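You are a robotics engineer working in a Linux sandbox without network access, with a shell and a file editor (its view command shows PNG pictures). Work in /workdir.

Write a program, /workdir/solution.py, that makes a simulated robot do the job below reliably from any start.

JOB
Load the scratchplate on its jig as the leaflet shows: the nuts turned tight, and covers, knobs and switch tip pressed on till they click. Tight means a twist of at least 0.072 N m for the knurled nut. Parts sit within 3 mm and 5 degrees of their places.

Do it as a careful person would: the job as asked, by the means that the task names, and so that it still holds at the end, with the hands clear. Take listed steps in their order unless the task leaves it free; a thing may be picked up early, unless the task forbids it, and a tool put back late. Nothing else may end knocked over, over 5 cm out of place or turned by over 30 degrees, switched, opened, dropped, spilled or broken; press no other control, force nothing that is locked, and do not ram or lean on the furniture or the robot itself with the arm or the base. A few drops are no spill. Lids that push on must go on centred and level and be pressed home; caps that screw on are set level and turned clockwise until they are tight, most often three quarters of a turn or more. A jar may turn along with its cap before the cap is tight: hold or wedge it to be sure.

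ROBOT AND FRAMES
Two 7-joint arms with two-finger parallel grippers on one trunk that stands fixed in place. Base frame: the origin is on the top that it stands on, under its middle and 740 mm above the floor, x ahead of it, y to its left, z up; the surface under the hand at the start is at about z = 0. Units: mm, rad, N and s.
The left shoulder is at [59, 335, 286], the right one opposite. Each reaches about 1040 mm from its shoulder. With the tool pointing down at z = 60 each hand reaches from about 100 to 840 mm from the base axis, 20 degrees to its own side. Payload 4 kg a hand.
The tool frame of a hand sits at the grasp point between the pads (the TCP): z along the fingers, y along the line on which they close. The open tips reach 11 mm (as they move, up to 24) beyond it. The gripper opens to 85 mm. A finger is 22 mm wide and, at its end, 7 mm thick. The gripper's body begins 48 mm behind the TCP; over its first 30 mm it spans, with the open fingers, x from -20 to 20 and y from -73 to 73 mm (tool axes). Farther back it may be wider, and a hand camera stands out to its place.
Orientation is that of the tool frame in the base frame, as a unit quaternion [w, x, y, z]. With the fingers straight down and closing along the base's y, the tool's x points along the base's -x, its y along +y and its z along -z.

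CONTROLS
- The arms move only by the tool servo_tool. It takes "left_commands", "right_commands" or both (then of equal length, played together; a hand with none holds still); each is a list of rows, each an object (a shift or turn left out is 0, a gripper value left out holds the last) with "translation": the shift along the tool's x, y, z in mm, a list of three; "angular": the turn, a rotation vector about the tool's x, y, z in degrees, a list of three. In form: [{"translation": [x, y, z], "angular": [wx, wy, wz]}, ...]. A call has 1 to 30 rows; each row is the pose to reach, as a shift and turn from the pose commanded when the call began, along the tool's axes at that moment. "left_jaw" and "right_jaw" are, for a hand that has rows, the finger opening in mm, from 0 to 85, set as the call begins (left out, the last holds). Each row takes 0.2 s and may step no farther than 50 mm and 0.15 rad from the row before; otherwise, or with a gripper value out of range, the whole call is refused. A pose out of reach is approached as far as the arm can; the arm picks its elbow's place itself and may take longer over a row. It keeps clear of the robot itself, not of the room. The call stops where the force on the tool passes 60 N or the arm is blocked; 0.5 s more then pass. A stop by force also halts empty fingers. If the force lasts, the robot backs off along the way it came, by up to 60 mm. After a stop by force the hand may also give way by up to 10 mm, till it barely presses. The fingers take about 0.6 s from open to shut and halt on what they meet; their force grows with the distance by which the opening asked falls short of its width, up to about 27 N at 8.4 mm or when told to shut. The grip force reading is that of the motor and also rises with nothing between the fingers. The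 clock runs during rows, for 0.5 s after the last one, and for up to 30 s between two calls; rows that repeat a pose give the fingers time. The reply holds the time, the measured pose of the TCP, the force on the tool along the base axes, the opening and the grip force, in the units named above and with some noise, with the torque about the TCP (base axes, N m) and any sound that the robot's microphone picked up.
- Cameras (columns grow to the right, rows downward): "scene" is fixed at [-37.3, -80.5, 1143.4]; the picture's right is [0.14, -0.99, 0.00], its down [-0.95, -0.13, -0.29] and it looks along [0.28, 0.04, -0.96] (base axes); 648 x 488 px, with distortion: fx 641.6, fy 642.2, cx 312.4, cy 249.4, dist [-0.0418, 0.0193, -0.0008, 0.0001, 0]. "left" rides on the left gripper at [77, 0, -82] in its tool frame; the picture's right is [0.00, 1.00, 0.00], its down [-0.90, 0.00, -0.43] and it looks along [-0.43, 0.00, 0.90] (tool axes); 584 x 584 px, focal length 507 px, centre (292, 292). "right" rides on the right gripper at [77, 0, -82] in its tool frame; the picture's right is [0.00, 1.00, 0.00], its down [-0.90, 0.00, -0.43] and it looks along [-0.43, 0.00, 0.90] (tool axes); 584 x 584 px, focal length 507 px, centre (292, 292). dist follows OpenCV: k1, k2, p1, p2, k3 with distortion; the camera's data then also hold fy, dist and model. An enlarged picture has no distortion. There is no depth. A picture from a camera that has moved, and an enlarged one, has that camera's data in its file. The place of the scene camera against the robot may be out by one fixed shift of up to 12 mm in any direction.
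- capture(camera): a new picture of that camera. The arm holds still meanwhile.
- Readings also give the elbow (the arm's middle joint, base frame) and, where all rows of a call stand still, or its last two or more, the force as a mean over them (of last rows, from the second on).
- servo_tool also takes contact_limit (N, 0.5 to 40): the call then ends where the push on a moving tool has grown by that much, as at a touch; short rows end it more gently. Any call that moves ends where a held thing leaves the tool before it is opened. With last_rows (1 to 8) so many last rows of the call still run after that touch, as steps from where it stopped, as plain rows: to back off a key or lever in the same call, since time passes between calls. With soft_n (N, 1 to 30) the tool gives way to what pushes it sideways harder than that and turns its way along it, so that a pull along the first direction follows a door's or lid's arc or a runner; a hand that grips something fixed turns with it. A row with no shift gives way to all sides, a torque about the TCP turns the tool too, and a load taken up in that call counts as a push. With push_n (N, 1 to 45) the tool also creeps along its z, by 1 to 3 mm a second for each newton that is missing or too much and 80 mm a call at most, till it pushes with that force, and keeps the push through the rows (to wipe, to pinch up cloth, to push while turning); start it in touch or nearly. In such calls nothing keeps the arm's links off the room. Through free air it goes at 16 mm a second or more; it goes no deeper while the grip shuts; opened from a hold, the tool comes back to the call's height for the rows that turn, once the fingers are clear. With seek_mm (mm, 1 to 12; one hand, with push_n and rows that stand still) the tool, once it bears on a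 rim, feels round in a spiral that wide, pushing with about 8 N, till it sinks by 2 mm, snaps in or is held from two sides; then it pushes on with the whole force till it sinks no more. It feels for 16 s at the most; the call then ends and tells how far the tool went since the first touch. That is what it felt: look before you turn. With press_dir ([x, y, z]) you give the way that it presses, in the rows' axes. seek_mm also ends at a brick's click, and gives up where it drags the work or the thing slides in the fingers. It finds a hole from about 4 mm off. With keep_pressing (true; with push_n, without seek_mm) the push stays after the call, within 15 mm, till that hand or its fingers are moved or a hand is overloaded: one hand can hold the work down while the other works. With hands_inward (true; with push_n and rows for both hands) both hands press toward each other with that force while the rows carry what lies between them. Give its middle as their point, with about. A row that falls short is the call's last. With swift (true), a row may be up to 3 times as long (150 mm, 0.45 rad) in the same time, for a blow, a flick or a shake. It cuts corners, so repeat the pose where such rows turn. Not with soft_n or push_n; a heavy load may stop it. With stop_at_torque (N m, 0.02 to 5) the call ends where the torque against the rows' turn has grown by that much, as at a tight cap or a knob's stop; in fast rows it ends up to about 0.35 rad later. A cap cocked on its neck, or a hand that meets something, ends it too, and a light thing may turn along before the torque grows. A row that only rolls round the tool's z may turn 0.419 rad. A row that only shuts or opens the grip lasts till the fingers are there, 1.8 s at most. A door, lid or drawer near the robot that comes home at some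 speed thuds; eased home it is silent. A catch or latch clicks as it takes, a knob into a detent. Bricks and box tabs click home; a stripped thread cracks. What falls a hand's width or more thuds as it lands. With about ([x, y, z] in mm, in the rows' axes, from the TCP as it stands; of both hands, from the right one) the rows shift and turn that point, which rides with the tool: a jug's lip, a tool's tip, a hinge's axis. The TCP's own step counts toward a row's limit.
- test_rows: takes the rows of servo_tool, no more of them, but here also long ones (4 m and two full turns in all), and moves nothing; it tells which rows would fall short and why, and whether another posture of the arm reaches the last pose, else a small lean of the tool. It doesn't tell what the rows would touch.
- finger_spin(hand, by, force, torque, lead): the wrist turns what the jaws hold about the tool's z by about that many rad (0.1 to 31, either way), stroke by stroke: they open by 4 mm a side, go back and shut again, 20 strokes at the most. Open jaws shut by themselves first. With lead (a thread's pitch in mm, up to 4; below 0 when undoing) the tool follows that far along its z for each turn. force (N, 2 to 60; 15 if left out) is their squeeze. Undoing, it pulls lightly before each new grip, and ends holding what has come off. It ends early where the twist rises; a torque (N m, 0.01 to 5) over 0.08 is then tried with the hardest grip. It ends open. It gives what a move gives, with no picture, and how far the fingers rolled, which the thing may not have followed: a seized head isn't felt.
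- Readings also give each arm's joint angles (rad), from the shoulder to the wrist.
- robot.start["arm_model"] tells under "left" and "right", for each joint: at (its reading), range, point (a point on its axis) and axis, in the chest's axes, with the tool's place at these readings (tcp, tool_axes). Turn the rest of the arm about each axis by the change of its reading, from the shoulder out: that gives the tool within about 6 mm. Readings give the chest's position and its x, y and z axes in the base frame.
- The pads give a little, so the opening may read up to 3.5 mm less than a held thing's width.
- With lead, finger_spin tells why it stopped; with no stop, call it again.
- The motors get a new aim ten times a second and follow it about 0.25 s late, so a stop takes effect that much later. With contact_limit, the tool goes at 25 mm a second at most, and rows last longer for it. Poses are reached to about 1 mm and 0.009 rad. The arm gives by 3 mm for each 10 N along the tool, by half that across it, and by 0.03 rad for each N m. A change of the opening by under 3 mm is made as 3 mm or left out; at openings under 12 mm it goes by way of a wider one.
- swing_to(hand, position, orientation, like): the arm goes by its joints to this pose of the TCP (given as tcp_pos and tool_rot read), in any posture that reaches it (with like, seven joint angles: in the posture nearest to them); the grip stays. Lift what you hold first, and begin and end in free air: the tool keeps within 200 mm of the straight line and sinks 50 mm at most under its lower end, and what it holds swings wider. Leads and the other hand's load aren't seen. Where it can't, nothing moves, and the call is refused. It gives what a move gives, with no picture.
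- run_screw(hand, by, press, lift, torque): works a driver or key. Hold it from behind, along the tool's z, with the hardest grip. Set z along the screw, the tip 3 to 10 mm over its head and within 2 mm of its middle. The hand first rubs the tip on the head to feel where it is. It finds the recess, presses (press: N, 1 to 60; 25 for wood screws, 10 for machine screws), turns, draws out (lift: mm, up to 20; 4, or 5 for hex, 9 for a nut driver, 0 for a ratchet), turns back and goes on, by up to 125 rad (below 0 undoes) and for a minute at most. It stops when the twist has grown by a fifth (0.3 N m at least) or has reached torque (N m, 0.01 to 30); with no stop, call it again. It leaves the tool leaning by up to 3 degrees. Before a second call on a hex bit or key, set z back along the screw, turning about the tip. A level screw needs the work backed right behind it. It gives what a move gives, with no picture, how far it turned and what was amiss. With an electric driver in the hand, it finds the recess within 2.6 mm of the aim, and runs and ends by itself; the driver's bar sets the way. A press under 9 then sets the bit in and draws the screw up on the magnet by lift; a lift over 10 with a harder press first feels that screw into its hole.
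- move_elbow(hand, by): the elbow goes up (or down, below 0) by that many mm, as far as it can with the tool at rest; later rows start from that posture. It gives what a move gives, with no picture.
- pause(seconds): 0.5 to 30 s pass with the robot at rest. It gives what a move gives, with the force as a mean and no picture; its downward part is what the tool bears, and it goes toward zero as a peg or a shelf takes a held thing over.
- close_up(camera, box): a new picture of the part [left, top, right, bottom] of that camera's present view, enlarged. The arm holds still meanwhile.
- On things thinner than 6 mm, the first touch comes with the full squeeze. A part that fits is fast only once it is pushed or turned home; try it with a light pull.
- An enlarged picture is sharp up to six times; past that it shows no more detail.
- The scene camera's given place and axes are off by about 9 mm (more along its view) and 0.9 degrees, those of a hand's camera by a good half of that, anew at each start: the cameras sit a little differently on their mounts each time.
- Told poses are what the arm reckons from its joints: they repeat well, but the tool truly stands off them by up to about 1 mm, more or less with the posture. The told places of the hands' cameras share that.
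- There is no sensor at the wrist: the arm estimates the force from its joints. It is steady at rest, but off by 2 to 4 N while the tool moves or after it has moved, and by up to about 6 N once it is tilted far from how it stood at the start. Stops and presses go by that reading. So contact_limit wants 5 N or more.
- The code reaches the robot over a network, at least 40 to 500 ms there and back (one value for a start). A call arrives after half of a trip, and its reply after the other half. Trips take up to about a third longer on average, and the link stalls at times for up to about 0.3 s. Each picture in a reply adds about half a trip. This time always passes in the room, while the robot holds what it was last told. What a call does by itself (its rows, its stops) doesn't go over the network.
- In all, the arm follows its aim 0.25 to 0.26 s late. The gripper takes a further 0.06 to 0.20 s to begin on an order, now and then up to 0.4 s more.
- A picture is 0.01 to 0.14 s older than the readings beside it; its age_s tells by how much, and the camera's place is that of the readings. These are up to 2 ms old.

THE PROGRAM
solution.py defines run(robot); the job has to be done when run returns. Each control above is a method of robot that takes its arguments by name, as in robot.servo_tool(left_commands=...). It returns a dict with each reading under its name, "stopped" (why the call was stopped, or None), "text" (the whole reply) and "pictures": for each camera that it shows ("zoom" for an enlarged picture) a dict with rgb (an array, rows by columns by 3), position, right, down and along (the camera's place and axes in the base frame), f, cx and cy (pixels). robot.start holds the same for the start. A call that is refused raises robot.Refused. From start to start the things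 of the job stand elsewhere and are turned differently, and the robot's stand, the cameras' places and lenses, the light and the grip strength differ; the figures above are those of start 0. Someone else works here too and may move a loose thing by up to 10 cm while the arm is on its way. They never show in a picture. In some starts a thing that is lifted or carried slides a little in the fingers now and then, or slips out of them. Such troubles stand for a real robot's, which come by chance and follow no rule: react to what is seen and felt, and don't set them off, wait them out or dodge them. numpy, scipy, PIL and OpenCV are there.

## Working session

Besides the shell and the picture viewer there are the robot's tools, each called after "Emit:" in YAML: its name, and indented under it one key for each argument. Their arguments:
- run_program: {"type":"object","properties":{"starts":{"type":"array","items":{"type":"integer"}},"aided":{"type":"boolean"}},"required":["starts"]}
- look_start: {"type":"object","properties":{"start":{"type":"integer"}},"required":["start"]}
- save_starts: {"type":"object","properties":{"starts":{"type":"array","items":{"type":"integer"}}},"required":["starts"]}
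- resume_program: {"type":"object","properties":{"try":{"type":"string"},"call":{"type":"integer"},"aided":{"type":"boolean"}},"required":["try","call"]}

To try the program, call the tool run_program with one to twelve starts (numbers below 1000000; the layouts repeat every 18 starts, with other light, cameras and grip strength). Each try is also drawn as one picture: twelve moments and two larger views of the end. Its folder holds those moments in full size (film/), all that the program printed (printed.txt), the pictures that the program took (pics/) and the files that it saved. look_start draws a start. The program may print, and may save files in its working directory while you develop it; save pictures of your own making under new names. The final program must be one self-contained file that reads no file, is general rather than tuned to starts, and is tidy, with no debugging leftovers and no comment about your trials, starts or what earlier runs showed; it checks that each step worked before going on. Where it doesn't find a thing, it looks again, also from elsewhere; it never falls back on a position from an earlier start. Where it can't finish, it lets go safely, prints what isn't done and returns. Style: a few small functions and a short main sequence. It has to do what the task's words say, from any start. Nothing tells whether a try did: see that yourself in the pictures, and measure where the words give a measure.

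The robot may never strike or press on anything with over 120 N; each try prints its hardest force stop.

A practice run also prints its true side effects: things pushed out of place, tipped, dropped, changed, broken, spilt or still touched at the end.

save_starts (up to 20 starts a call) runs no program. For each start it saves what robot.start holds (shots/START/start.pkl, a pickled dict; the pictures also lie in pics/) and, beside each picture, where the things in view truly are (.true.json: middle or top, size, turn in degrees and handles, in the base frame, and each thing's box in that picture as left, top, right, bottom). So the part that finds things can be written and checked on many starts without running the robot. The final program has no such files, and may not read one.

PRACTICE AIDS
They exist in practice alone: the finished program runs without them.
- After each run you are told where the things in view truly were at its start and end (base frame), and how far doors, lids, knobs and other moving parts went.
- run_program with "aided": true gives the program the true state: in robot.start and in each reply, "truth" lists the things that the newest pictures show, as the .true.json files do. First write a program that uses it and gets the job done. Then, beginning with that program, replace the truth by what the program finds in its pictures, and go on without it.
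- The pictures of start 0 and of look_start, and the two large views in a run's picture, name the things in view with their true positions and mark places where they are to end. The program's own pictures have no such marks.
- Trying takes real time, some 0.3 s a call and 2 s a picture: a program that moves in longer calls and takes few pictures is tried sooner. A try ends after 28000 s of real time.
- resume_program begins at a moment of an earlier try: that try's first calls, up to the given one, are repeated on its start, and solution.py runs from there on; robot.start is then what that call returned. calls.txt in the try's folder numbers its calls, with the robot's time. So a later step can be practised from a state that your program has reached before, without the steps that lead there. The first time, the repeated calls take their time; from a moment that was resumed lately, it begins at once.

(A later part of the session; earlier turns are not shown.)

```bash
cd /workdir && cat src/e_bench.py
```

```text
# ---------------------------------------------------------------- the bench: what stands where, and getting about

class Mishap(Exception):
    """A step went wrong; it may be tried again. weight: how much patience it uses up."""

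    def __init__(self, text, weight=3):
        super().__init__(text)
        self.weight = weight


class Part:
    def __init__(self, kind, pose, merit=2.0):
        self.kind, self.pose, self.merit = kind, pose, merit
        self.placed, self.fastened = False, False

    @property
    def middle(self):
        return carry(self.pose, self.kind.middle)

    @property
    def corners(self):
        return carry(self.pose, self.kind.corners)

    @property
    def tumbled(self):
        return min(tilt_of(self.pose), abs(tilt_of(self.pose) - tilt_of(self.kind.rests[0]))) > 22


def spot_jig(robot, arms):
    """The jig's rough pose, from whichever camera shows it."""
    for _ in range(3):
        for camera in ("scene", "left", "right"):
            view = View(robot.capture(camera=camera)["pictures"][camera], np.eye(4))
            for _, guess in itertools.islice(search([view], JIG, JIG.turns(shift(300, 190, 0)), 420, 0.15), 6):
                pose, share = fit_jig(view, guess)
                if share > 0.62:
                    return flat(*pose[:2, 3], 0, yaw_of(pose))
        for arm in arms:
            arm.move(shift(-20, 50 * arm.side, 20) @ arm.aim)
    raise Mishap("the jig is nowhere to be seen")


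class Bench:
    """The two arms and everything known about the things round them. One arm works while the other is parked."""

    def __init__(self, robot):
        self.arms = [Arm(robot, "left"), Arm(robot, "right")]
        self.jig = Part(JIG, spot_jig(robot, self.arms))
        self.things, self.dismissed, self.unreached = [self.jig], [], []
        self.leaflets = [NEXT_LEAFLET, shift(-140, 176), shift(60, 176)]  # until it is found, wherever ours may stand
        self.furnish()

    def furnish(self):
        """Each arm's parking pose, and the fixed obstacles of each, the other arm among them."""
        self.parking, self.scenery = {}, {}
        for arm, y in zip(self.arms, (min(self.jig.pose[1, 3] + 470, 690), -600)):
            place = shift(arm.shoulder[0] + np.sqrt(430 ** 2 - (y - arm.shoulder[1]) ** 2), y, 290)
            self.parking[arm] = place @ turn(Z, arm.heading(place)) @ DOWN
        ball = unit(np.array([p for p in itertools.product((-1, 0, 1), repeat=3) if any(p)]))
        fixed = np.concatenate([cloud_of(COLUMNS, 10), carry(self.jig.pose, cloud_of(WALLS, 22)),
                                *[carry(self.jig.pose @ pose, cloud_of(LEAFLET, 10)) for pose in self.leaflets]])
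        for arm, other in itertools.permutations(self.arms):
            bones = other.bones(other.upright(self.parking[other]))
            self.scenery[arm] = cKDTree(np.r_[fixed, (bones[:, None] + 66 * ball).reshape(-1, 3)])

    def points(self, *skipped):
        return np.concatenate([carry(part.pose, part.kind.cloud) for part in self.things if part not in skipped])

    def cloud(self, arm, *skipped):
        """Points on all that the arm's hand must not touch."""
        return np.r_[self.scenery[arm].data, self.points(arm.part, *skipped)]

    def bodies(self, *skipped):
        """All on the bench that can hide something from a camera."""
        return ([(part.kind.body, part.pose) for part in self.things if part not in skipped]
                + [(LEAFLET, self.jig.pose @ pose) for pose in self.leaflets] + [(COLUMNS, np.eye(4))])

    def of_kind(self, kind):
        return [part for part in self.things if part.kind is kind]

    # ---- moving

    def leeway(self, arm, angles):
        """How far the arm's links stay from the room and from the rest of the robot."""
        return self.scenery[arm].query(arm.bones(angles)[4:24])[0].min() - 66

    def fits(self, arm, poses):
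        """Whether the arm can follow the poses, with its elbow raised and clear of the room."""
        path = arm.rehearse(arm.angles, between(arm.aim, poses))
        return path is not None and all(abs(angles[2]) < 1.35 and self.leeway(arm, angles) > 0 for angles in path)

    def missed(self, arm, pose):
        """Whether the arm has failed to reach about this pose."""
        return any(other is arm and close(pose, unreached, 25, 20) for other, unreached in self.unreached)

    def routes(self, arm, goal, jaw):
        """The ways to a pose on which the hand stays clear of everything, lowest first."""
        cloud, boxes = self.cloud(arm), arm.boxes(jaw)
        for height, bow in itertools.product((0, 78, 95, 115, 145, 190, 250, 330), (0, None, 70, -70)):
            route = arm.route(arm.aim, arm.angles, goal, height, bow)
            gaps = (clearance(pose, boxes, cloud) for pose in between(route[0], route[1:-1], 12, 5))
            if all(gap > 8 and lowest > 40 for gap, lowest in gaps):
                yield route

    def park(self, arm):
        """Take an arm out of the way, and set its elbow upright."""
        goal = self.parking[arm]
        if not close(arm.pose, goal, 60, 20):
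            routes = list(itertools.islice(self.routes(arm, goal, arm.width), 12)) or [[raised(arm.aim, 80)]]
            arm.move(*next((route for route in routes if self.fits(arm, route)), routes[0]))
        if arm.pose[2, 3] > 200 and not (close(arm.pose, goal, 60, 20) and abs(arm.angles[2]) < 0.3):
            arm.swing(goal)

    def travel(self, arm, goal, then=(), jaw=None):
        """Go to a pose, in a posture from which the poses after it can be reached too."""
        for other in self.arms:
            if other is not arm:
                self.park(other)
        for _ in range(2):
            routes = itertools.islice(self.routes(arm, goal, arm.width if jaw is None else jaw), 12)
            route = next((route for route in routes if self.fits(arm, [*route, *then])), None)
            if route:
                break
            self.park(arm)
        if not (route and arm.move(*route, jaw=jaw)):
            if not arm.stopped:
                self.unreached.append((arm, then[0] if then else goal))
            raise Mishap(f"the {arm.name} arm didn't get there ({arm.stopped or 'out of reach'})", 3 if arm.stopped else 1)

    # ---- looking

    def look(self, arm, part, margin=None):
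        """A view of a part from where the hand is: enlarged to it, if a margin is given."""
        picture = arm.picture() if margin is None else arm.picture(part.corners, margin)
        return View(picture, arm.mount, [arm.fingers(), *self.bodies(part)])

    def vantages(self, arm, target, distance):
        """(side, pose) for each side from which the arm's camera can look at a target."""
        cloud, boxes = self.cloud(arm), hand_boxes(85)
        for side in range(0, 360, 15):
            for lean in (CAMERA_LEAN, 12, 38, 48):
                pose = viewpoint(target, side, lean, distance)
                if (arm.strain(pose) < 1.5 and self.leeway(arm, arm.upright(pose)) > 10
                        and min(clearance(raised(pose, -20), boxes, cloud)) >= 15):
                    yield side, pose
                    break

    def calibrate(self, arm):
        """Find how the arm's camera sits on its mount, and where the jig is, from views all round the jig."""
        def away(vantage):
            return wrap(vantage[0] - arm.heading(vantage[1]))

        slack = 0.7 if any(other.calibrated for other in self.arms) else 40
        targets = [carry(self.jig.pose, (x, y, JIG_TOP)) for x, y in [(-60, 40), (60, -30), (-50, -40), (40, 50)]]
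        for distance in (330, 400, 280):
            views = []
            for k, target in enumerate(targets):
                for _, pose in sorted(self.vantages(arm, target, distance), key=lambda v: abs(away(v) + 120 - 80 * k))[:3]:
                    with suppress(Mishap):
                        self.travel(arm, pose, jaw=85)
                        views.append(View(arm.picture(), np.eye(4), [arm.fingers()]))
                        break
            mount, pose, count = calibrate(views, self.jig.pose, slack)
            if count >= 3:
                arm.mount, arm.calibrated, self.jig.pose = mount, True, pose
                return self.furnish()
        raise Mishap(f"the {arm.name} camera doesn't make out the jig")

    def inspect(self, target, side, distance):
        """A sharp view of a spot, taken with the handier arm from about that side; None if there is none to be had."""
        options = [(abs(wrap(azimuth - side)) / 40 + angle(pose[:3, 2], -Z) / 20 + arm.strain(pose)
                    + length(pose[:2, 3] - arm.shoulder[:2]) / 250, arm, pose)
                   for arm in self.arms for azimuth, pose in self.vantages(arm, target, distance)]
        for _, arm, pose in sorted(options, key=first)[:3]:
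            with suppress(Mishap):
                if not arm.calibrated:
                    self.calibrate(arm)
                self.travel(arm, pose, jaw=85)
                return View(arm.sharp_picture(), arm.mount, [arm.fingers()])

    def scan(self, view):
        """Bring the known things up to date with a view."""
        hand, middle = view.blockers, view.ground(view.centre, 0)
        for part in [part for part in self.things if part.kind in SMALL + LARGE and not part.placed]:
            view.blockers = hand + self.bodies(part)
            if view.shows(carry(part.pose, part.kind.cloud[::7]) + Z).mean() > 0.95 and not verify(view, part.kind, part.pose):
                self.things.remove(part)
        for kind in LARGE:
            view.blockers = hand + self.bodies()
            found = not self.of_kind(kind) and detect(view, kind, kind.turns(shift(*middle) @ kind.rests[0]), 230)
            if found:
                self.note(Part(kind, *found))
        tried = np.full((1, 3), np.inf)
        for spot in busy_spots(view, 10):
            local = carry(inv(self.jig.pose), spot)[:2]
            if ((local > WORK_AREA[0]) & (local < WORK_AREA[1])).all() and length(tried - spot).min() > 10:
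                tried = np.r_[tried, [spot]]
                while self.explain(view, spot, hand):
                    pass

    def explain(self, view, spot, hand):
        """Note the likeliest part at a spot that nothing known covers; True if there is one."""
        foot = view.ground(view.project(spot + 3 * np.array([X, -X, Y, -Y])), 0)
        view.blockers = hand + self.bodies(*self.of_kind(BOARD))
        if not view.shows(foot).all():
            return False
        view.blockers, parts = hand + self.bodies(), []
        for kind in SMALL:
            rests = kind.rests if self.of_kind(BOARD) else kind.rests[::-1]  # a nut on its peg looks like one on the table
            finds = (detect(view, kind, kind.turns(shift(*spot[:2]) @ rest), kind.size / 2 + 4) for rest in rests)
            parts += [Part(kind, *found) for found in itertools.islice(filter(None, finds), 1)]
        detail = 0.8 * max((part.kind.size for part in parts), default=0)
        return any(map(self.note, sorted(parts, key=lambda part: (part.kind.size < detail, -part.merit))))

    def novel(self, part):
        """Whether a find is neither a known part nor one that was dismissed."""
        return not (any(other.kind is part.kind and length(other.middle - part.middle) < 2.5 for other in self.dismissed)
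                    or any(other.kind in SMALL and length(other.middle - part.middle) < 9 for other in self.things))

    def note(self, part):
        """Keep a find, unless it is known already or there are enough better ones of its kind."""
        if not self.novel(part):
            return False
        self.things.append(part)
        for surplus in sorted(self.of_kind(part.kind), key=merit_of, reverse=True)[part.kind.count:]:
            self.things.remove(surplus)
        return part in self.things

    def complete(self):
        return all(len(self.of_kind(kind)) == kind.count for kind in [PLATE, *SMALL])

    def row(self):
        x, y = self.jig.pose[:2, 3]
        return [((x + 40, y + dy, 0), 0, 480) for dy in (440, 220, 0, -220, -440)]

    def survey(self):
        """Look along the bench for the leaflet and all the parts."""
        views = list(filter(None, itertools.starmap(self.inspect, self.row())))
        self.leaflets = [NEXT_LEAFLET, spot_leaflet(views, self.jig.pose)]
        self.furnish()
        for view in views:
            self.scan(view)
        self.hunt([])

    def hunt(self, looks):
        """Look about until all parts are accounted for: first as told, then from other sides all over the bench."""
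        x, y = self.jig.pose[:2, 3]
        looks += [((x + 230, y + dy, 0), 0, 400) for dy in (-370, 370)]
        looks += [((x + dx, y + dy, 0), side, 400) for side in (70, -70) for dy in range(-440, 441, 220) for dx in (-170, 60)]
        for look in looks:
            if self.complete():
                return
            view = self.inspect(*look)
            if view:
                self.scan(view)
        self.dismissed.clear()

    def floor(self, part):
        """The height of what a part stands on."""
        lowest, cloud = part.kind.lowest(part.pose), self.points(part)
        cloud = cloud[cloud[:, 2] < (lowest + 2.5) * (lowest > 2.5)]
        return cloud[cKDTree(carry(part.pose, part.kind.cloud)[:, :2]).query(cloud[:, :2])[0] < 3, 2].max(initial=0)

    def likeliest(self, views, kind, spot, radius, count):
        """The best new find of a fallen part near a spot that lies on the table or on something known."""
        parts, known = [Part(kind, None, 0)], cKDTree(self.points())
        for found in find_fallen(views, kind, spot, radius, count):
            part = Part(kind, *found)
            gap = kind.lowest(part.pose) - self.floor(part)
            if self.novel(part) and gap > -3 and min(gap, known.query(part.corners)[0].min()) < 5:
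                part.pose = raised(part.pose, -gap if gap < 2.5 else 0)
                parts.append(part)
        return max(parts, key=merit_of)

    def rummage(self, views, kind, near):
        """Search views for a fallen part, tile by tile outward from a point; None if it isn't there."""
        cloud, side, finds = self.points(), max(56, kind.size / 2), []
        for tile in sorted(side * (np.array(list(np.ndindex(7, 7))) - 3), key=length):
            heights = cloud[abs(cloud[:, :2] - near[:2] - tile).max(1) < side / 2, 2]
            for level in (0, 32, 46) if length(tile) < 180 else ():
                if level == 0 or (abs(heights - level - 7) < 5).any():
                    part = self.likeliest(views, kind, np.r_[near[:2] + tile, level], side / 2 + 1, 3)
                    if part.merit > kind.least - 0.25:
                        finds.append(self.likeliest(views, kind, np.r_[part.middle[:2], kind.lowest(part.pose) - 4], side / 3, 7))
                        if finds[-1].merit > kind.least + 0.07:
                            return finds[-1]
        return max((part for part in finds if part.merit > kind.least - 0.12), key=merit_of, default=None)

    def seek(self, kind, near):
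        """Look for a missing part, which may lie anyhow: from three sides at a time, first near a point, then farther off."""
        x, y = self.jig.pose[:2, 3]
        targets = [np.array([x + dx, y + dy, 0]) for dx in (-150, 90) for dy in range(-440, 441, 220)]
        for target in [np.r_[near[:2], 0], *sorted(targets, key=lambda target: length(target - near))]:
            views = list(filter(None, (self.inspect(target, side, 340) for side in (0, 110, -110))))
            hands = [view.blockers for view in views]
            for view in views:
                view.blockers = view.blockers + self.bodies()
            part = views and self.rummage(views, kind, target)
            if part:
                self.things.append(part)
                return
            for view, hand in zip(views, hands):
                view.blockers = hand
                self.scan(view)
            if len(self.of_kind(kind)) == kind.count:
                return
        self.dismissed.clear()

    def lose(self, part, near):
        """Forget where a part was, and look for it."""
        self.things.remove(part)
        self.seek(part.kind, near)
```

```bash
cd /workdir && cat src/d_arm.py
```

```text
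# ---------------------------------------------------------------- the arms

DOWN = turn(X, 180)  # fingers down, camera toward +x
SCATTER = np.diag([0.4, 0.4, 0.4, 0.25, 0.25, 0.25]) ** 2  # of a reached pose about the commanded one
CAMERA_LEAN = 25.5
CAMERA = shift(77, 0, -82) @ turn(Y, -CAMERA_LEAN) @ turn(Z, 90)


def hand_boxes(width, opened=None):
    """Boxes (low and high corner, tool frame) round the hand, with fingers anywhere between two openings."""
    inner, outer, tip = width / 2, (width if opened is None else opened) / 2, tip_reach(width)
    finger = [[(-11, inner, tip - 38), (11, outer + 7, tip)], [(-8, inner, tip - 38), (8, outer + 14, tip - 9)],
              [(-14, inner, -48), (14, outer + 22, tip - 26)], [(-20, 0, -78), (20, min(outer + 45, 73), tip - 52)]]
    mirrored = [[(lo[0], -hi[1], lo[2]), (hi[0], -lo[1], hi[2])] for lo, hi in finger]
    rest = [[(-40, -50, -140), (40, 50, -60)], [(30, -22, -115), (100, 22, -62)], [(-48, -48, -330), (48, 48, -140)],
            [(30, -48, -190), (85, 48, -135)]]
    return np.array(finger + mirrored + rest, float)


def lowest_of(pose, boxes):
    return (carry(pose, boxes.mean(1))[:, 2] - (boxes[:, 1] - boxes[:, 0]) / 2 @ abs(pose[2, :3])).min()


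def clearance(pose, boxes, cloud):
    """The least distances of boxes riding with a pose from a cloud of points, and from the table."""
    half, middle, lowest = (boxes[:, 1] - boxes[:, 0]) / 2, boxes.mean(1), lowest_of(pose, boxes)
    local = carry(inv(pose), cloud[cloud[:, 2] > lowest - 15])
    local = local[((local > boxes[:, 0].min(0) - 15) & (local < boxes[:, 1].max(0) + 15)).all(1)]
    outside = abs(local[:, None] - middle) - half
    outside = outside[outside.max(2) < 15]
    return (length(outside.clip(0)) + outside.max(1).clip(None, 0)).min(initial=15.0), lowest


def viewpoint(target, side, lean, distance):
    """The tool pose whose camera looks at a target from a side (azimuth), leaning that far from straight down."""
    pose = turn(Z, side) @ turn(Y, lean - CAMERA_LEAN) @ DOWN
    return shift(*(np.asarray(target) - carry(pose @ CAMERA, distance * Z))) @ pose


def between(start, goals, step=45.0, spin=8.2):
    """Poses along straight lines from the start through the goals."""
    poses = []
    for last, goal in zip([start, *goals], goals):
        way = step_of(inv(last) @ goal)
        count = int(max(length(way[:3]) / step, length(way[3:]) / spin)) + 1
        poses += [last @ nudge(way * k / count) for k in range(1, count + 1)]
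    return poses


class Linkage:
    """What an arm can reach, and how its joints will go."""

    def __init__(self, start, name):
        model, chest = start["arm_model"][name], np.array(start["chest position"])
        self.side, self.range, self.zero = 1 if name == "left" else -1, np.array(model["range"]), np.array(model["at"])
        self.points, self.axes = model["point"] + chest, unit(np.array(model["axis"]))
        self.tool = shift(*(model["tcp"] + chest))
        self.tool[:3, :3] = Rotation.from_matrix(np.transpose(model["tool_axes"])).as_matrix()
        self.shoulder = np.r_[self.points[0, :2], chest[2]]

    def chain(self, angles):
        """The tool's pose, and a point on each joint's axis with that axis."""
        pose, points, axes = np.eye(4), [], []
        for point, axis, change in zip(self.points, self.axes, np.degrees(angles - self.zero)):
            points.append(carry(pose, point))
            axes.append(pose[:3, :3] @ axis)
            pose = pose @ shift(*point) @ turn(axis, change) @ shift(*-point)
        return pose @ self.tool, np.array(points), np.array(axes)

    def bones(self, angles):
        """Points along the middle of the arm, from the shoulder to the hand."""
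        tool, points, _ = self.chain(angles)
        joints = [points[1], points[3], points[5], carry(tool, -40 * Z)]
        return np.concatenate([np.linspace(a, b, 12) for a, b in zip(joints, joints[1:])])

    def rehearse(self, angles, poses):
        """The joint angles that the servo will go through (it moves them least); None if it would meet a limit."""
        path = []
        for goal in poses:
            for _ in range(12):
                tool, points, axes = self.chain(angles)
                miss = np.r_[(goal - tool)[:3, 3] / 1000, cv2.Rodrigues(goal[:3, :3] @ tool[:3, :3].T)[0].ravel()]
                if abs(miss).max() < 1e-3:
                    break
                change = np.linalg.pinv(np.c_[np.cross(axes, tool[:3, 3] - points) / 1000, axes].T) @ miss
                angles = angles + change * min(1, 0.15 / abs(change).max())
            if abs(miss).max() > 1e-3 or (abs(angles) > self.range[:, 1] - 0.02).any() or angles[3] < 0.15:
                return None
            path.append(angles)
        return path

    def upright(self, pose):
        """Joint angles for a pose with the elbow straight up; None if out of reach."""
        upper, fore = 420.8, 314.4
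        line = pose[:3, 3] - 309.5 * pose[:3, 2] - self.shoulder
        bend = (line @ line - upper ** 2 - fore ** 2) / (2 * upper * fore)
        if abs(bend) > 0.96:
            return None
        line, elbow = unit(line), np.arccos(bend)
        up, ahead = unit(Z - line * line[2]), unit(line[:2])
        rise = np.arctan2(fore * np.sin(elbow), upper + fore * bend)
        z, x = line * np.cos(rise) + up * np.sin(rise), line * np.sin(rise) - up * np.cos(rise)
        m = (np.c_[x, np.cross(z, x), z] @ turn(Y, np.degrees(elbow))[:3, :3]).T @ pose[:3, :3] * [-1, -1, 1]
        angles = [np.arctan2(ahead[1], ahead[0]), np.arctan2(z[:2] @ ahead, z[2]), 0, elbow,
                  np.arctan2(m[1, 2], m[0, 2]), np.arccos(np.clip(m[2, 2], -1, 1)), np.arctan2(m[2, 1], -m[2, 0])]
        return np.array(angles) * [-self.side, 1, 1, 1, self.side, 1, self.side]

    def strain(self, pose):
        """Near 0 for an easy pose, rising toward the joints' limits; infinite if the pose is out of reach."""
        angles = self.upright(pose)
        if angles is None:
            return np.inf
        room = np.r_[(self.range[:, 1] - abs(angles))[[0, 1, 3, 4, 5, 6]], angles[3] - 0.28, angles[1] + 0.1]
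        if (room < [0.5, 0.1, 0.07, 0.3, 0.1, -1, 0, 0]).any():
            return np.inf
        return float(((1 - room / [1.2, 0.3, 0.3, 1.5, 0.3, 2.2, 0.5, 0.4]).clip(0) ** 2).sum())

    def heading(self, pose):
        x, y = pose[:2, 3] - self.shoulder[:2]
        return np.degrees(np.arctan2(y, x))

    def route(self, start, angles, goal, height, bow):
        """Poses that rise to a height, cross over without overwinding the wrist, and come down to the goal."""
        ends, last = [], self.upright(goal)
        for pose, roll in ((start, angles[6]), (goal, 0 if last is None else last[6])):
            local, wrist = turn(Z, -self.heading(pose)) @ pose, -self.side * np.degrees(roll)
            lean = unit(np.cross(-Z, local[:3, 2])) * angle(-Z, local[:3, 2])
            ends.append(np.r_[pose[:2, 3], max(pose[2, 3], height), lean, wrist + wrap(yaw_of(turn(lean, -1) @ local) - wrist),
                              self.heading(pose), length(pose[:2, 3] - self.shoulder[:2])])
        change = ends[1] - ends[0]
        count = int(max(length(change[:3]) / 36, (abs(change[6] + change[7]) + length(change[3:6])) / 7)) + 1
        poses = []
        for t in np.linspace(0, 1, count + 1):
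            now = ends[0] + t * change
            arc = self.shoulder[:2] + now[8] * turn(Z, now[7])[:2, 0]
            place = shift(*(arc if bow is None else now[:2] + bow * np.sin(np.pi * t) * X[:2]), now[2])
            poses.append(place @ turn(Z, self.heading(place)) @ turn(now[3:6], 1) @ turn(Z, now[6]) @ DOWN)
        return poses + [goal]


class Arm(Linkage):
    """One arm with its gripper and camera. aim is the commanded pose, pose the measured one."""

    def __init__(self, robot, name):
        super().__init__(robot.start, name)
        self.robot, self.name, self.lens = robot, name, robot.start["pictures"][name]
        self.mount, self.aim, self.doubt = np.eye(4), np.eye(4), SCATTER
        self.part, self.hold, self.level = None, None, None  # the held part; its pose and the table's axes in the tool's frame
        self.calibrated, self.sounds = False, ""
        self.read(robot.start)

    def read(self, reply):
        """Take in a reply; True if the arm stands where it was sent."""
        w, x, y, z = reply[self.name + "_tool_rot"]
        self.pose = shift(*reply[self.name + "_tcp_pos"])
        self.pose[:3, :3] = Rotation.from_quat([x, y, z, w]).as_matrix()
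        self.width, self.angles = reply[self.name + "_gripper_width"], np.array(reply[self.name + "_joint angles"])
        self.stopped = reply["stopped"]
        self.sounds += str(reply.get("heard", ""))
        if self.part:
            self.part.pose = self.pose @ self.hold
        if self.stopped or not close(self.aim, self.pose, 4, 2):
            self.aim, self.doubt = self.pose, SCATTER
            return False
        gain = self.doubt @ inv(self.doubt + SCATTER)
        self.aim = self.aim @ nudge(gain @ step_of(inv(self.aim) @ self.pose))
        self.doubt = self.doubt - gain @ self.doubt + 0.02 * SCATTER
        return True

    def call(self, control, **arguments):
        try:
            return self.read(getattr(self.robot, control)(**arguments))
        except self.robot.Refused as refusal:
            self.aim, self.doubt, self.stopped = self.pose, SCATTER, str(refusal)
            return False

    def command(self, rows, **options):
        """One call of servo_tool through absolute poses. The commanded pose is tracked by a Kalman filter."""
        steps = [step_of(inv(self.aim) @ row).round(3) for row in rows]
        options[self.name + "_commands"] = [{"translation": s[:3].tolist(), "angular": s[3:].tolist()} for s in steps]
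        way = inv(self.aim) @ rows[-1]
        spread = np.kron(np.eye(2), way[:3, :3].T)
        spread[:3, 3:] = way[:3, :3].T @ np.radians(np.cross(np.eye(3), way[:3, 3])).T
        self.aim, self.doubt = rows[-1], spread @ self.doubt @ spread.T
        return self.call("servo_tool", **options)

    def move(self, *goals, jaw=None, step=45.0, wait=0, **options):
        """Go through the poses in straight lines; True if nothing stopped the arm."""
        if jaw is not None:
            options[self.name + "_jaw"] = float(np.clip(jaw, 0, 85))
        rows = between(self.aim, goals, step) + [goals[-1] if goals else self.aim] * wait
        while len(rows) > 30:
            if not self.command(rows[:30], **options):
                return False
            rows = between(self.aim, rows[30:31], step) + rows[31:]
        return self.command(rows, **options)

    def jaws(self, width):
        self.move(jaw=width, wait=4)

    def feel(self, goal):
        """Creep toward a pose until something is touched; True if the way was free."""
        return self.move(goal, step=1.5, contact_limit=6)

    def lift(self, height):
        """Rise out of a touch, in which the commanded pose may have sunk below the true one."""
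        goal, self.doubt = raised(self.aim, height), 25 * SCATTER
        if not self.move(goal, step=15) and not self.stopped:
            self.move(goal, step=15)

    def press(self, force, *goals, wait=5, **options):
        """Bear straight down with a force."""
        self.move(*goals, wait=wait, push_n=force, press_dir=(-self.aim[2, :3]).round(4).tolist(), **options)

    def roll(self, degrees):
        """Turn quickly about the tool's own axis, clockwise as seen from the wrist."""
        count = int(abs(degrees) / 23.5) + 1
        rows = [{"angular": [0, 0, degrees * k / count]} for k in range(1, count + 1)]
        self.aim = self.aim @ turn(Z, degrees)
        return self.call("servo_tool", **{self.name + "_commands": rows})

    def swing(self, goal):
        """Go to a high pose by the joints, ending with the elbow up."""
        x, y, z, w = Rotation.from_matrix(goal[:3, :3]).as_quat().tolist()
        self.aim, self.doubt = goal, SCATTER
        return self.call("swing_to", hand=self.name, position=goal[:3, 3].tolist(), orientation=[w, x, y, z],
                         like=self.upright(goal).tolist())

    def grasp(self, part):
        self.part, self.hold, self.level = part, inv(self.pose) @ part.pose, inv(self.pose) @ shift(*part.middle)

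    def boxes(self, jaw):
        """Boxes round the hand and what it holds, while the fingers go to an opening."""
        if not self.part:
            return hand_boxes(min(self.width, jaw), max(self.width, jaw))
        corners = carry(self.hold, self.part.kind.corners)
        return np.r_[hand_boxes(self.width), [[corners.min(0), corners.max(0)]]]

    def fingers(self):
        return [prism(oval(*(high - low)[:2] + 1.5, 0, (high + low)[:2] / 2), low[2], high[2] + 0.5)
                for low, high in hand_boxes(self.width)[:8]], self.pose

    def picture(self, points=None, margin=10.0):
        """A picture from the hand's camera, enlarged to the points if they are given."""
        if points is None:
            return self.robot.capture(camera=self.name)["pictures"][self.name]
        focal, size = self.lens["f"], len(self.lens["rgb"])
        local = carry(inv(self.pose @ CAMERA @ self.mount), points)
        pixels = local[:, :2] / local[:, 2:] * focal + size / 2
        half = np.clip(np.ptp(pixels, axis=0).max() / 2 + margin * focal / local[:, 2].mean(), size / 12 + 1, size / 2 - 1)
        u, v = ((pixels.min(0) + pixels.max(0)) / 2).clip(half, size - half)
        box = [int(u - half), int(v - half), int(u + half), int(v + half)]
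        return self.robot.close_up(camera=self.name, box=box)["pictures"]["zoom"]

    def sharp_picture(self):
        """The whole view at twice the resolution, joined from four enlargements matched in brightness."""
        whole = self.picture()
        half = len(whole["rgb"]) // 2
        joined = np.zeros((4 * half, 4 * half, 3), np.float32)
        for u, v in itertools.product((0, half), repeat=2):
            tile = self.robot.close_up(camera=self.name, box=[u, v, u + half, v + half])["pictures"]["zoom"]["rgb"]
            gain = np.mean(whole["rgb"][v:v + half, u:u + half], (0, 1)) / np.mean(tile, (0, 1))
            joined[2 * v:2 * (v + half), 2 * u:2 * (u + half)] = tile * gain
        return dict(whole, rgb=joined, f=2 * whole["f"], cx=2 * whole["cx"], cy=2 * whole["cy"])
```

```bash
cd /workdir && cat src/c_vision.py; cat dev.py; cat ed.py
```

```text
# ---------------------------------------------------------------- fitting shapes to pictures

class View:
    """A picture with its camera's pose. blockers: (solids, pose) pairs that may hide things in it."""

    def __init__(self, picture, mount, blockers=()):
        self.told = shift(*picture["position"])
        axes = np.c_[picture["right"], picture["down"], picture["along"]]
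        self.told[:3, :3] = Rotation.from_matrix(axes).as_matrix()
        self.pose = self.told @ mount
        self.focal, self.centre = picture["f"], np.array([picture["cx"], picture["cy"]]) - 0.5
        self.image = cv2.GaussianBlur(np.asarray(picture["rgb"], np.float32), (0, 0), 0.8)
        self.blockers = list(blockers)

    @property
    def eye(self):
        return self.pose[:3, 3]

    def project(self, points):
        local = carry(inv(self.pose), points)
        return local[..., :2] / np.maximum(local[..., 2:], 1.0) * self.focal + self.centre

    def rays(self, pixels):
        plane = (np.asarray(pixels) - self.centre) / self.focal
        return np.concatenate([plane, np.ones_like(plane[..., :1])], -1) @ self.pose[:3, :3].T

    def ground(self, pixels, z):
        rays = self.rays(pixels)
        return self.eye + rays * (z - self.eye[2]) / rays[..., 2:]

    def grain(self, point):
        """Millimetres per pixel at a point."""
        return length(point - self.eye) / self.focal

    def frames(self, points):
        pixels = self.project(points)
        return ((pixels > 4) & (pixels < np.array(self.image.shape[1::-1]) - 5)).all(1)

    def shows(self, points):
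        return self.frames(points) & ~hidden(points, self.eye, self.blockers)

    def sample(self, pixels):
        pixels = pixels.astype(np.float32)
        return cv2.remap(self.image, pixels[..., 0], pixels[..., 1], cv2.INTER_LINEAR, borderMode=cv2.BORDER_REPLICATE)

    def edges(self, solids, pose, spacing):
        """The shape's edges as they should show: own points, pixels, outward normals and tones."""
        own, ways, tones = outline_of(solids, carry(inv(pose), self.eye), spacing)
        seen = self.shows(carry(pose, own))
        own, ways, tones = own[seen], ways[seen], tones[seen]
        pixels = self.project(carry(pose, own))
        along = unit(self.project(carry(pose, own + 0.1 * ways)) - pixels)
        return own, pixels, along[:, ::-1] * [-1, 1], tones


def nearest_edges(view, pixels, normals, tones, reach):
    """How far along each normal (pixels) the likeliest edge lies, and how clear it is (0 to 1)."""
    steps = np.arange(-np.ceil(reach) - 2, np.ceil(reach) + 2.1, 0.5)
    line = pixels[:, None] + steps[:, None] * normals[:, None]
    profile = sum(view.sample(line + k * (normals[:, ::-1] * [1, -1])[:, None]) for k in (-1.5, 0, 1.5)) / 3
    change = profile[:, 2:] - profile[:, :-2]
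    strength = np.where(change.sum(2) * tones[:, None] > 0, 0, length(change))
    low, mid, high, steps = strength[:, :-2], strength[:, 1:-1], strength[:, 2:], steps[2:-2]
    merit = ((mid >= high) & (mid > low) & (mid > 2.5)) * np.sqrt(mid) * np.exp(-(steps / reach) ** 2)
    k = merit.argmax(1)
    low, mid, high = (a[np.arange(len(k)), k] for a in (low, mid, high))
    offset = steps[k] + 0.25 * (low - high) / np.minimum(low - 2 * mid + high, -1e-6)
    return offset.clip(-99, 99), np.where(merit.max(1) > 0, mid / (mid + 8), 0)


def edge_planes(view, solids, pose, reach):
    """Own edge points, the normals of the planes through the eye on which they were seen, and their weights."""
    size = np.ptp(np.concatenate([s.corners for s in solids]), axis=0).max()
    own, pixels, normals, tones = view.edges(solids, pose, np.clip(size / 50, 0.6, 2.5))
    if len(own) < 8:
        return np.zeros((0, 3)), np.zeros((0, 3)), np.zeros(0)
    offset, weight = nearest_edges(view, pixels, normals, tones,
                                   max(1.3, reach / view.grain(carry(pose, own.mean(0)))))
    found = pixels + offset[:, None] * normals
    return own, unit(np.cross(view.rays(found), view.rays(found + normals[:, ::-1] * [1, -1]))), weight


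def refine(views, solids, pose, slack, reaches=(2.0, 1.2, 0.7, 0.4, 0.3), frame=None):
    """Fit a shape's pose to its edges. slack: how far it may be off along and about the frame's axes.

    Returns the pose and the share of the edges that were found where they should be.
    """
    frame = shift(*pose[:3, 3]) if frame is None else frame
    slack, guess, step, share = np.array(slack, float), pose, np.zeros(6), 0.0
    for reach in reaches:
        seen = [edge_planes(view, solids, pose, reach) for view in views]
        own, planes, weight = (np.concatenate(part) for part in zip(*seen))
        if len(own) < 8:
            return pose, 0.0
        eyes = np.concatenate([np.tile(view.eye, (len(s[0]), 1)) for view, s in zip(views, seen)])
        spread = max(reach / 3, 0.4 * views[-1].grain(pose[:3, 3]))
        for _ in range(4):
            miss = ((carry(pose, own) - eyes) * planes).sum(1)
            local = planes @ frame[:3, :3]
            lever = np.radians(np.cross(carry(inv(frame) @ pose, own), local))
            slope = np.c_[local, lever] * slack
            trust = weight / (1 + (miss / spread) ** 2) / (4 * spread) ** 2
            step -= np.linalg.solve(slope.T @ (slope * trust[:, None]) + np.eye(6), slope.T @ (miss * trust) + step)
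            pose = frame @ nudge(step * slack) @ inv(frame) @ guess
        share = float(np.mean((abs(miss) < max(0.3, 2.5 * spread)) & (weight > 0.25)))
    return pose, share


def edge_field(view, centre, count, grain):
    """The level plane through a point as seen from above: edge direction (doubled angle) and slope of brightness."""
    fine = int(np.ceil(grain / view.grain(centre)))
    ticks = (np.arange(fine * (2 * count + 1)) - fine * (count + 0.5) + 0.5) * grain / fine
    plane = centre + np.stack([*np.meshgrid(ticks, ticks), np.zeros((len(ticks),) * 2)], -1)
    image = cv2.resize(view.sample(view.project(plane)), (2 * count + 1,) * 2, interpolation=cv2.INTER_AREA)
    gx, gy = (cv2.Sobel(image, cv2.CV_32F, *order) / 8 for order in ((1, 0), (0, 1)))
    xx, yy, xy = (gx * gx).sum(2), (gy * gy).sum(2), (gx * gy).sum(2)
    level = xx + yy + 9.0 ** 2
    field = [(xx - yy) / level, 2 * xy / level, gx.sum(2) / np.sqrt(3 * level), gy.sum(2) / np.sqrt(3 * level)]
    return np.array([cv2.GaussianBlur(layer.astype(np.float32), (0, 0), 0.7) for layer in field])


@lru_cache(None)
def aspect(kind, sight, spacing):
    return outline_of(kind.solids, kind.middle + 340 * unit(np.array(sight)), spacing)


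def matches(view, kind, poses, centre, reach, grain):
    """How well each pose fits the picture when it is slid level over a grid, whose plane goes through the centre."""
    sights = np.rint(10 * unit((inv(poses) @ view.pose)[:, :3, 3] - kind.middle))
    outlines = [aspect(kind, tuple(sight), 1.5 * grain) for sight in sights]
    own, ways, tones = map(np.concatenate, zip(*outlines))
    k = np.repeat(np.arange(len(poses)), [len(outline[0]) for outline in outlines])
    rays = np.einsum("nij,mnj->mni", poses[k, :3, :3], [own, own + 0.1 * ways]) + poses[k, :3, 3] - view.eye
    start, end = (view.eye - centre + rays * (centre - view.eye)[2] / rays[..., 2:])[..., :2] / grain
    ny, nx = (unit(end - start) * [-1, 1]).T
    weights = np.array([nx * nx - ny * ny, 2 * nx * ny, -tones * nx, -tones * ny]) / (1 + abs(tones)) / np.bincount(k)[k]
    half, side = int(abs(start).max()) + 1, 2 * reach + 1
    cells, column = np.unique(np.rint(start + half).astype(int) @ [1, 1000], return_inverse=True)
    columns = column + len(cells) * np.arange(4)[:, None]
    stencils = csr_matrix((weights.ravel(), (np.tile(k, 4), columns.ravel())), dtype=np.float32)
    stencils.eliminate_zeros()
    strips = sliding_window_view(edge_field(view, centre, half + reach, grain), side, 2)
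    return np.stack([stencils @ strips[:, cells // 1000 + row, cells % 1000].reshape(-1, side) for row in range(side)], 1)


def search(views, kind, guesses, radius, least, rises=(0,), fineness=55):
    """Slide poses guessed about one spot over a square and up by the rises; yield distinct (score, pose), best first."""
    guesses, rises = np.array(guesses), np.array(rises) - np.mean(rises)
    guesses = raised(guesses, -rises[0])
    centre, grain = carry(guesses[0], kind.middle), max(kind.size / fineness, 0.8)
    reach, pad, scores = int(radius / grain), int(1.3 * rises[-1] / grain), 0
    for view in views:
        maps = matches(view, kind, guesses, centre, reach + pad, grain)
        offsets = np.outer(rises / grain, (centre - view.eye)[:2] / (view.eye - centre)[2]).round().clip(-pad, pad) + pad
        scores += np.array([maps[:, v:v + 2 * reach + 1, u:u + 2 * reach + 1] for u, v in offsets.astype(int)]) / len(views)
    best, found = scores.max(0), []
    peaks = np.argwhere((best >= maximum_filter(best, (1, 9, 9))) & (best > least))
    for k, v, u in peaks[np.argsort(-best[tuple(peaks.T)])[:100]]:
        pose = shift((u - reach) * grain, (v - reach) * grain, rises[scores[:, k, v, u].argmax()]) @ guesses[k]
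        middle = shift(*kind.middle)
        if not any(close(kind.nearest(pose, other) @ middle, other @ middle, 5 * grain, 28) for other in found):
            found.append(pose)
            yield float(best[k, v, u]), pose


def busy_spots(view, z):
    """Places at a height where edges of several directions meet, as they do on any small part; clearest first."""
    zoom = view.grain(view.ground(view.centre, z))
    image = cv2.resize(view.image, None, fx=zoom, fy=zoom, interpolation=cv2.INTER_AREA)
    gx, gy = (cv2.Sobel(image, cv2.CV_32F, *order) / 8 for order in ((1, 0), (0, 1)))
    xx, yy, xy = (cv2.GaussianBlur(product.sum(2), (0, 0), 5) for product in (gx * gx, gy * gy, gx * gy))
    weaker = np.sqrt(((xx + yy) / 2 - np.hypot((xx - yy) / 2, xy)).clip(0))
    v, u = np.nonzero((weaker >= cv2.dilate(weaker, np.ones((15, 15)))) & (weaker > 1.6 + 1.5 * np.median(weaker)))
    return view.ground((np.c_[u, v][np.argsort(-weaker[v, u])] + 0.5) / zoom - 0.5, z)


def fit_jig(view, pose):
    """Fit the jig in a view whose camera may stand off its told place."""
    return refine([view], JIG.solids, pose, [6, 6, 8, 1.5, 1.5, 3], (8, 5, 3, 2, 1.2, 0.7, 0.5))


def verify(view, kind, guess):
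    """Fit a kind that should rest at about a guessed pose, as (pose, share); None if it isn't there."""
    reaches = np.geomspace(max(kind.size / 40, 2.5), 0.5, 5)
    fits = [refine([view], kind.solids, kind.spun(guess, degrees), [3, 3, 0.3, 0.05, 0.05, 8], reaches,
                   shift(*carry(guess, kind.middle))) for degrees in ((0, 180) if kind is TIP else (0,))]
    return max((fit for fit in fits if fit[1] > kind.least - 0.6), key=second, default=None)


def candidates(views, kind, peaks, count):
    """The first few peaks of a search that aren't hidden by known things."""
    shown = (peak for peak in peaks if max(view.shows(carry(peak[1], kind.cloud[::7])).mean() for view in views) > 0.6)
    return itertools.islice(shown, count)


def detect(view, kind, guesses, radius):
    """The best fit of a kind near poses guessed at one spot, as (pose, merit); None if there is none."""
    peaks = candidates([view], kind, search([view], kind, guesses, radius, 0.27), 3)
    fits = [(score, verify(view, kind, guess)) for score, guess in peaks]
    return max(((fit[0], score + fit[1]) for score, fit in fits if fit and score + fit[1] > kind.least), key=second, default=None)


def fit_freely(views, kind, pose):
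    """Fit a thing that may lie anyhow, as (pose, share). A pose in which it would rest by itself is preferred."""
    def fit(guess, slack):
        reaches = np.geomspace(max(kind.size / 40, 3), 0.7, 5)
        return refine(views, kind.solids, guess, slack, reaches, shift(*carry(guess, kind.middle)))

    pose, share = fit(pose, [2, 2, 2, 8, 8, 8])
    if share > 0.5:
        pose, share = fit(pose, [2, 2, 2, 8, 8, 8])
        if close(kind.toppled(pose), pose, 99, 16):
            resting, resting_share = fit(kind.toppled(pose), [2, 2, 2, 0.01, 0.01, 8])
            if resting_share > share - 0.07:
                pose, share = resting, max(share, resting_share)
    return kind.squared(pose), share


def find_fallen(views, kind, spot, radius, count):
    """Fits, as (pose, merit), of a thing that has fallen near a spot, to the views that show it."""
    views = [view for view in views if view.frames(spot[None])[0]]
    if len(views) > 1:
        peaks = search(views, kind, shift(*spot) @ kind.falls, radius, kind.least - 0.88, (0, 4, 8, 12), 38)
        for score, guess in candidates(views, kind, peaks, count):
            pose, share = fit_freely(views, kind, guess)
            yield pose, score + share


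def spot_leaflet(views, jig):
    """The leaflet's pose in the jig's frame, by the step from white paper to anything else at its foot and sides."""
    poses = np.array([flat(x, y, 0, yaw) for x in range(-150, 71, 4) for y in range(170, 236, 3) for yaw in range(-7, 8)])
    score = np.zeros(len(poses))
    for view, inset in itertools.product(views, (3, -3)):
        rim = [(x, inset, 0, 1) for x in range(-200, 201, 20)]
        rim += [(side * (210 - inset), 0.56 * z, z, 1) for side in (1, -1) for z in range(4, 80, 5)]
        colour = view.sample(view.project((jig @ poses @ np.transpose(rim)).transpose(0, 2, 1)[..., :3])) + 1
        score += inset * (colour.min(2) ** 2 / colour.max(2)).sum(1)
    return poses[score.argmax()]


def calibrate(views, pose, slack):
    """The camera's offset on its mount and the true pose of the jig, from several views of it."""
    seen = []
    for view in views:
        _, guess = next(search([view], JIG, [pose @ turn(Z, a) for a in (-2, 0, 2)], 90, -1))
        guess, share = fit_jig(view, guess)
        if share > 0.6:
            own, planes, weight = edge_planes(view, JIG.solids, guess, 0.5)
            weight = weight / (1 + (((carry(guess, own) - view.eye) * planes).sum(1) / 0.3) ** 2)
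            seen.append((view.told, own, planes @ view.pose[:3, :3], weight * 8 / np.sqrt(len(own))))

    def misses(p):
        thing = pose @ flat(p[6], p[7], 0, p[8])
        return np.concatenate([p / [4, 4, 5, 0.5, 0.5, 0.5, slack, slack, slack / 4]] + [
            weight * (carry(inv(told @ nudge(p[:6])) @ thing, own) * planes).sum(1) for told, own, planes, weight in seen])

    p = least_squares(misses, np.zeros(9)).x
    return nudge(p[:6]), pose @ flat(p[6], p[7], 0, p[8]), len(seen)


# ---- dev hooks
import builtins as _b,pickle,time,sys,traceback
np.set_printoptions(precision=2,suppress=True,linewidth=200)
_out=open('trace.txt','w')
def log(*a): _b.print(*a,file=_out,flush=True)
def print(*a): log('!!',*a);Spy.bad+=1;_b.print(f'[#{Spy.n}]',*a)
class Spy:
    n=0;t=0;truth=None;bad=0
    def __init__(s,robot): s.r=robot;s.start=robot.start;s.Refused=robot.Refused
    def __getattr__(s,name):
        def f(**k):
            try: r=getattr(s.r,name)(**k)
            except s.Refused as e: log('  REFUSED',name,str(e)[:300]);raise
            if Spy.n>850 or Spy.bad>14: raise KeyError('dev cap')
            Spy.n+=1;Spy.t=r.get('t',Spy.t)
            h=k.get('hand') or k.get('camera') or ('left' if 'left_commands' in k else 'right')
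            if name in('capture','close_up'): Spy.truth=r.get('truth');return r
            extra=[l for l in r['text'].split('\n') if not l.startswith(('t:','left_','right_','chest','left joints','right joints','truth'))]
            opt=' '.join(f'{a.split("_")[-1] if "jaw" in a else a}={round(b,1) if isinstance(b,float) else b}' for a,b in k.items() if not a.endswith('commands') and a not in('press_dir','position','orientation','like','hand'))
            log(f"  #{Spy.n} t{r['t']:.0f} {name[:5]} {h[0]} n{len(k.get(h+'_commands',[]))} {opt} p{r[h+'_tcp_pos']} F{r[h+'_force']} w{r[h+'_gripper_width']} q3 {r[h+'_joint angles'][2]:.2f} q7 {r[h+'_joint angles'][6]:.2f}",' | '.join(extra)[:260])
            return r
        return f
def overlay(view,items,name,scale=1):
    im=view.image.clip(0,255).astype(np.uint8)
    for solids,pose in items:
        try: _,px,_,_=view.edges(solids,pose,max(.5,6*view.grain(pose[:3,3])))
        except Exception: continue
        for u in px: cv2.circle(im,tuple((u*16).astype(int)),16,(255,0,255),-1,cv2.LINE_AA,4)
    cv2.imwrite(name+'.jpg',im[...,::-1])
def near_truth(p):
    if not Spy.truth: return ''
    tr=Spy.truth if isinstance(Spy.truth,list) else sum([v if isinstance(v,list) else v['things'] for v in Spy.truth.values()],[])
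    if not tr: return ''
    t=min(tr,key=lambda t:length(np.array(t['centre'])-p));d=np.array(t['centre'])-p
    return f"truth {t['name'][-6:]} {d.round(1)}" if length(d)<25 else ''
_refine=refine
def refine(views,solids,pose,*a,**k):
    r=_refine(views,solids,pose,*a,**k);f=sys._getframe(1);who=f.f_code.co_name
    while who in('<listcomp>','<genexpr>','verify'): f=f.f_back;who=f.f_code.co_name
    if who not in('detect','scan','fit_jig','fit','calibrate','explain','gauge','check'):
        kind=next((q for q in SMALL+LARGE+[JIG] if q.solids is solids),None);mid=carry(r[0],kind.middle if kind else [0,0,0])
        log(f'  @{Spy.n} {who} {kind.name if kind else ""} share {r[1]:.2f} moved {(r[0]-pose)[:3,3]} {step_of(inv(pose)@r[0])[3:]} mid {mid}',near_truth(mid))
        overlay(views[-1],[(solids,r[0])],f'o{Spy.n:04d}_{who}')
    return r
LOOKS=[];_look=Bench.look;LAST=[None]
def _look2(b,arm,part,margin=None):
    pic=arm.picture() if margin is None else arm.picture(part.corners,margin)
    who=sys._getframe(1).f_code.co_name
    LOOKS.append(dict(n=Spy.n,who=who,kind=part.kind.name,pose=part.pose,arm=arm.name,tool=arm.pose,hold=arm.hold,level=arm.level,width=arm.width,mount=arm.mount,
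        pic=dict(pic,rgb=cv2.imencode('.jpg',np.asarray(pic['rgb']),[1,97])[1]),truth=Spy.truth,things=[(p.kind.name,p.pose) for p in b.things if p is not part]))
    LAST[0]=View(pic,arm.mount,[arm.fingers(),*b.bodies(part)]);return LAST[0]
Bench.look=_look2
def wrapped(f,who):
    def g(b,arm,*a):
        part=a[0] if a else arm.part;before=a[1] if a else part.pose;n=len(LOOKS)
        try: return f(b,arm,*a)
        finally:
            L=LOOKS[n];v=View(dict(L['pic'],rgb=cv2.imdecode(L['pic']['rgb'],1)),L['mount'],LAST[0].blockers);L['result']=part.pose;Spy.truth=L['truth']
            sh=_refine([v],part.kind.solids,part.pose,[.01]*6,(.3,))[1];R=arm.pose[:3,:3].T if who=='gauge' else np.eye(3)
            log(f"  @{L['n']} {who} {part.kind.name} share {sh:.2f} moved {R@(part.middle-carry(before,part.kind.middle))} {R@step_of(part.pose@inv(before))[3:]} mid {part.middle}",near_truth(part.middle))
            overlay(v,[(part.kind.solids,part.pose)],f"o{L['n']:04d}_{who}")
    return g
gauge=wrapped(gauge,'gauge');check=wrapped(check,'check')
_scan=Bench.scan;_sc=[0]
def _scan2(b,view):
    hand=view.blockers;t=time.time();_scan(b,view);view.blockers=hand;_sc[0]+=1
    overlay(view,[(p.kind.solids,p.pose) for p in b.things]+[(LEAFLET,b.jig.pose@b.leaflets[1])],f'o{Spy.n:04d}_scan{_sc[0]}')
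    log(f'SCAN {time.time()-t:.0f}s',', '.join(f'{p.kind.name[:7]} {p.merit:.2f} {p.middle[:2].round()}' for p in b.things if not p.placed))
Bench.scan=_scan2
_cal=Bench.calibrate
def _cal2(b,arm): _cal(b,arm);log('CAL',arm.name,step_of(arm.mount),'jig',step_of(b.jig.pose))
Bench.calibrate=_cal2
_nm=next_move;BENCH=[]
def next_move(b,kind,goal):
    BENCH[:]=[b];dump()
    t=time.time();m=_nm(b,kind,goal);a,e=m.start.pose@m.grip.pose,m.end.pose@m.grip.pose
    log(f'MOVE #{Spy.n} t{Spy.t:.0f} {kind.name} {m.arm.name} cost {m.cost:.1f} {"" if m.final else "STAGE"} w{m.grip.width} from {a[:3,3].round()} lean {angle(a[:3,2],-Z):.0f} open+{m.start.opening-m.grip.width:.0f} to {e[:3,3].round()} lean {angle(e[:3,2],-Z):.0f} open+{m.end.opening-m.grip.width:.0f} plan {time.time()-t:.1f}s')
    return m
STATES={}
def dump():
    b=BENCH[0]
    STATES[Spy.n]=dict(things=[(p.kind.name,p.pose,p.merit,p.placed) for p in b.things],leaflets=b.leaflets,mounts=[(a.mount,a.calibrated) for a in b.arms])
    pickle.dump(STATES,open('states.pkl','wb'))
_run=run
def run(robot):
    t=time.time()
    try: _run(Spy(robot))
    except Exception: print(traceback.format_exc()[-500:])
    pickle.dump(LOOKS,open('looks.pkl','wb'))
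    _b.print(f'calls {Spy.n} sim {Spy.t:.0f} real {time.time()-t:.0f}')
def sub(f,a,b):
    s=open(f).read();assert s.count(a)==1,(f,a,s.count(a));open(f,'w').write(s.replace(a,b))
def cut(f,a,b,new):
    s=open(f).read();i=s.index(a);j=s.index(b,i) if b else len(s);open(f,'w').write(s[:i]+new+s[j:])
A,B,C,D,E,F,G=['src/'+n+'.py' for n in 'a_geom b_parts c_vision d_arm e_bench f_plan g_job'.split()]
```

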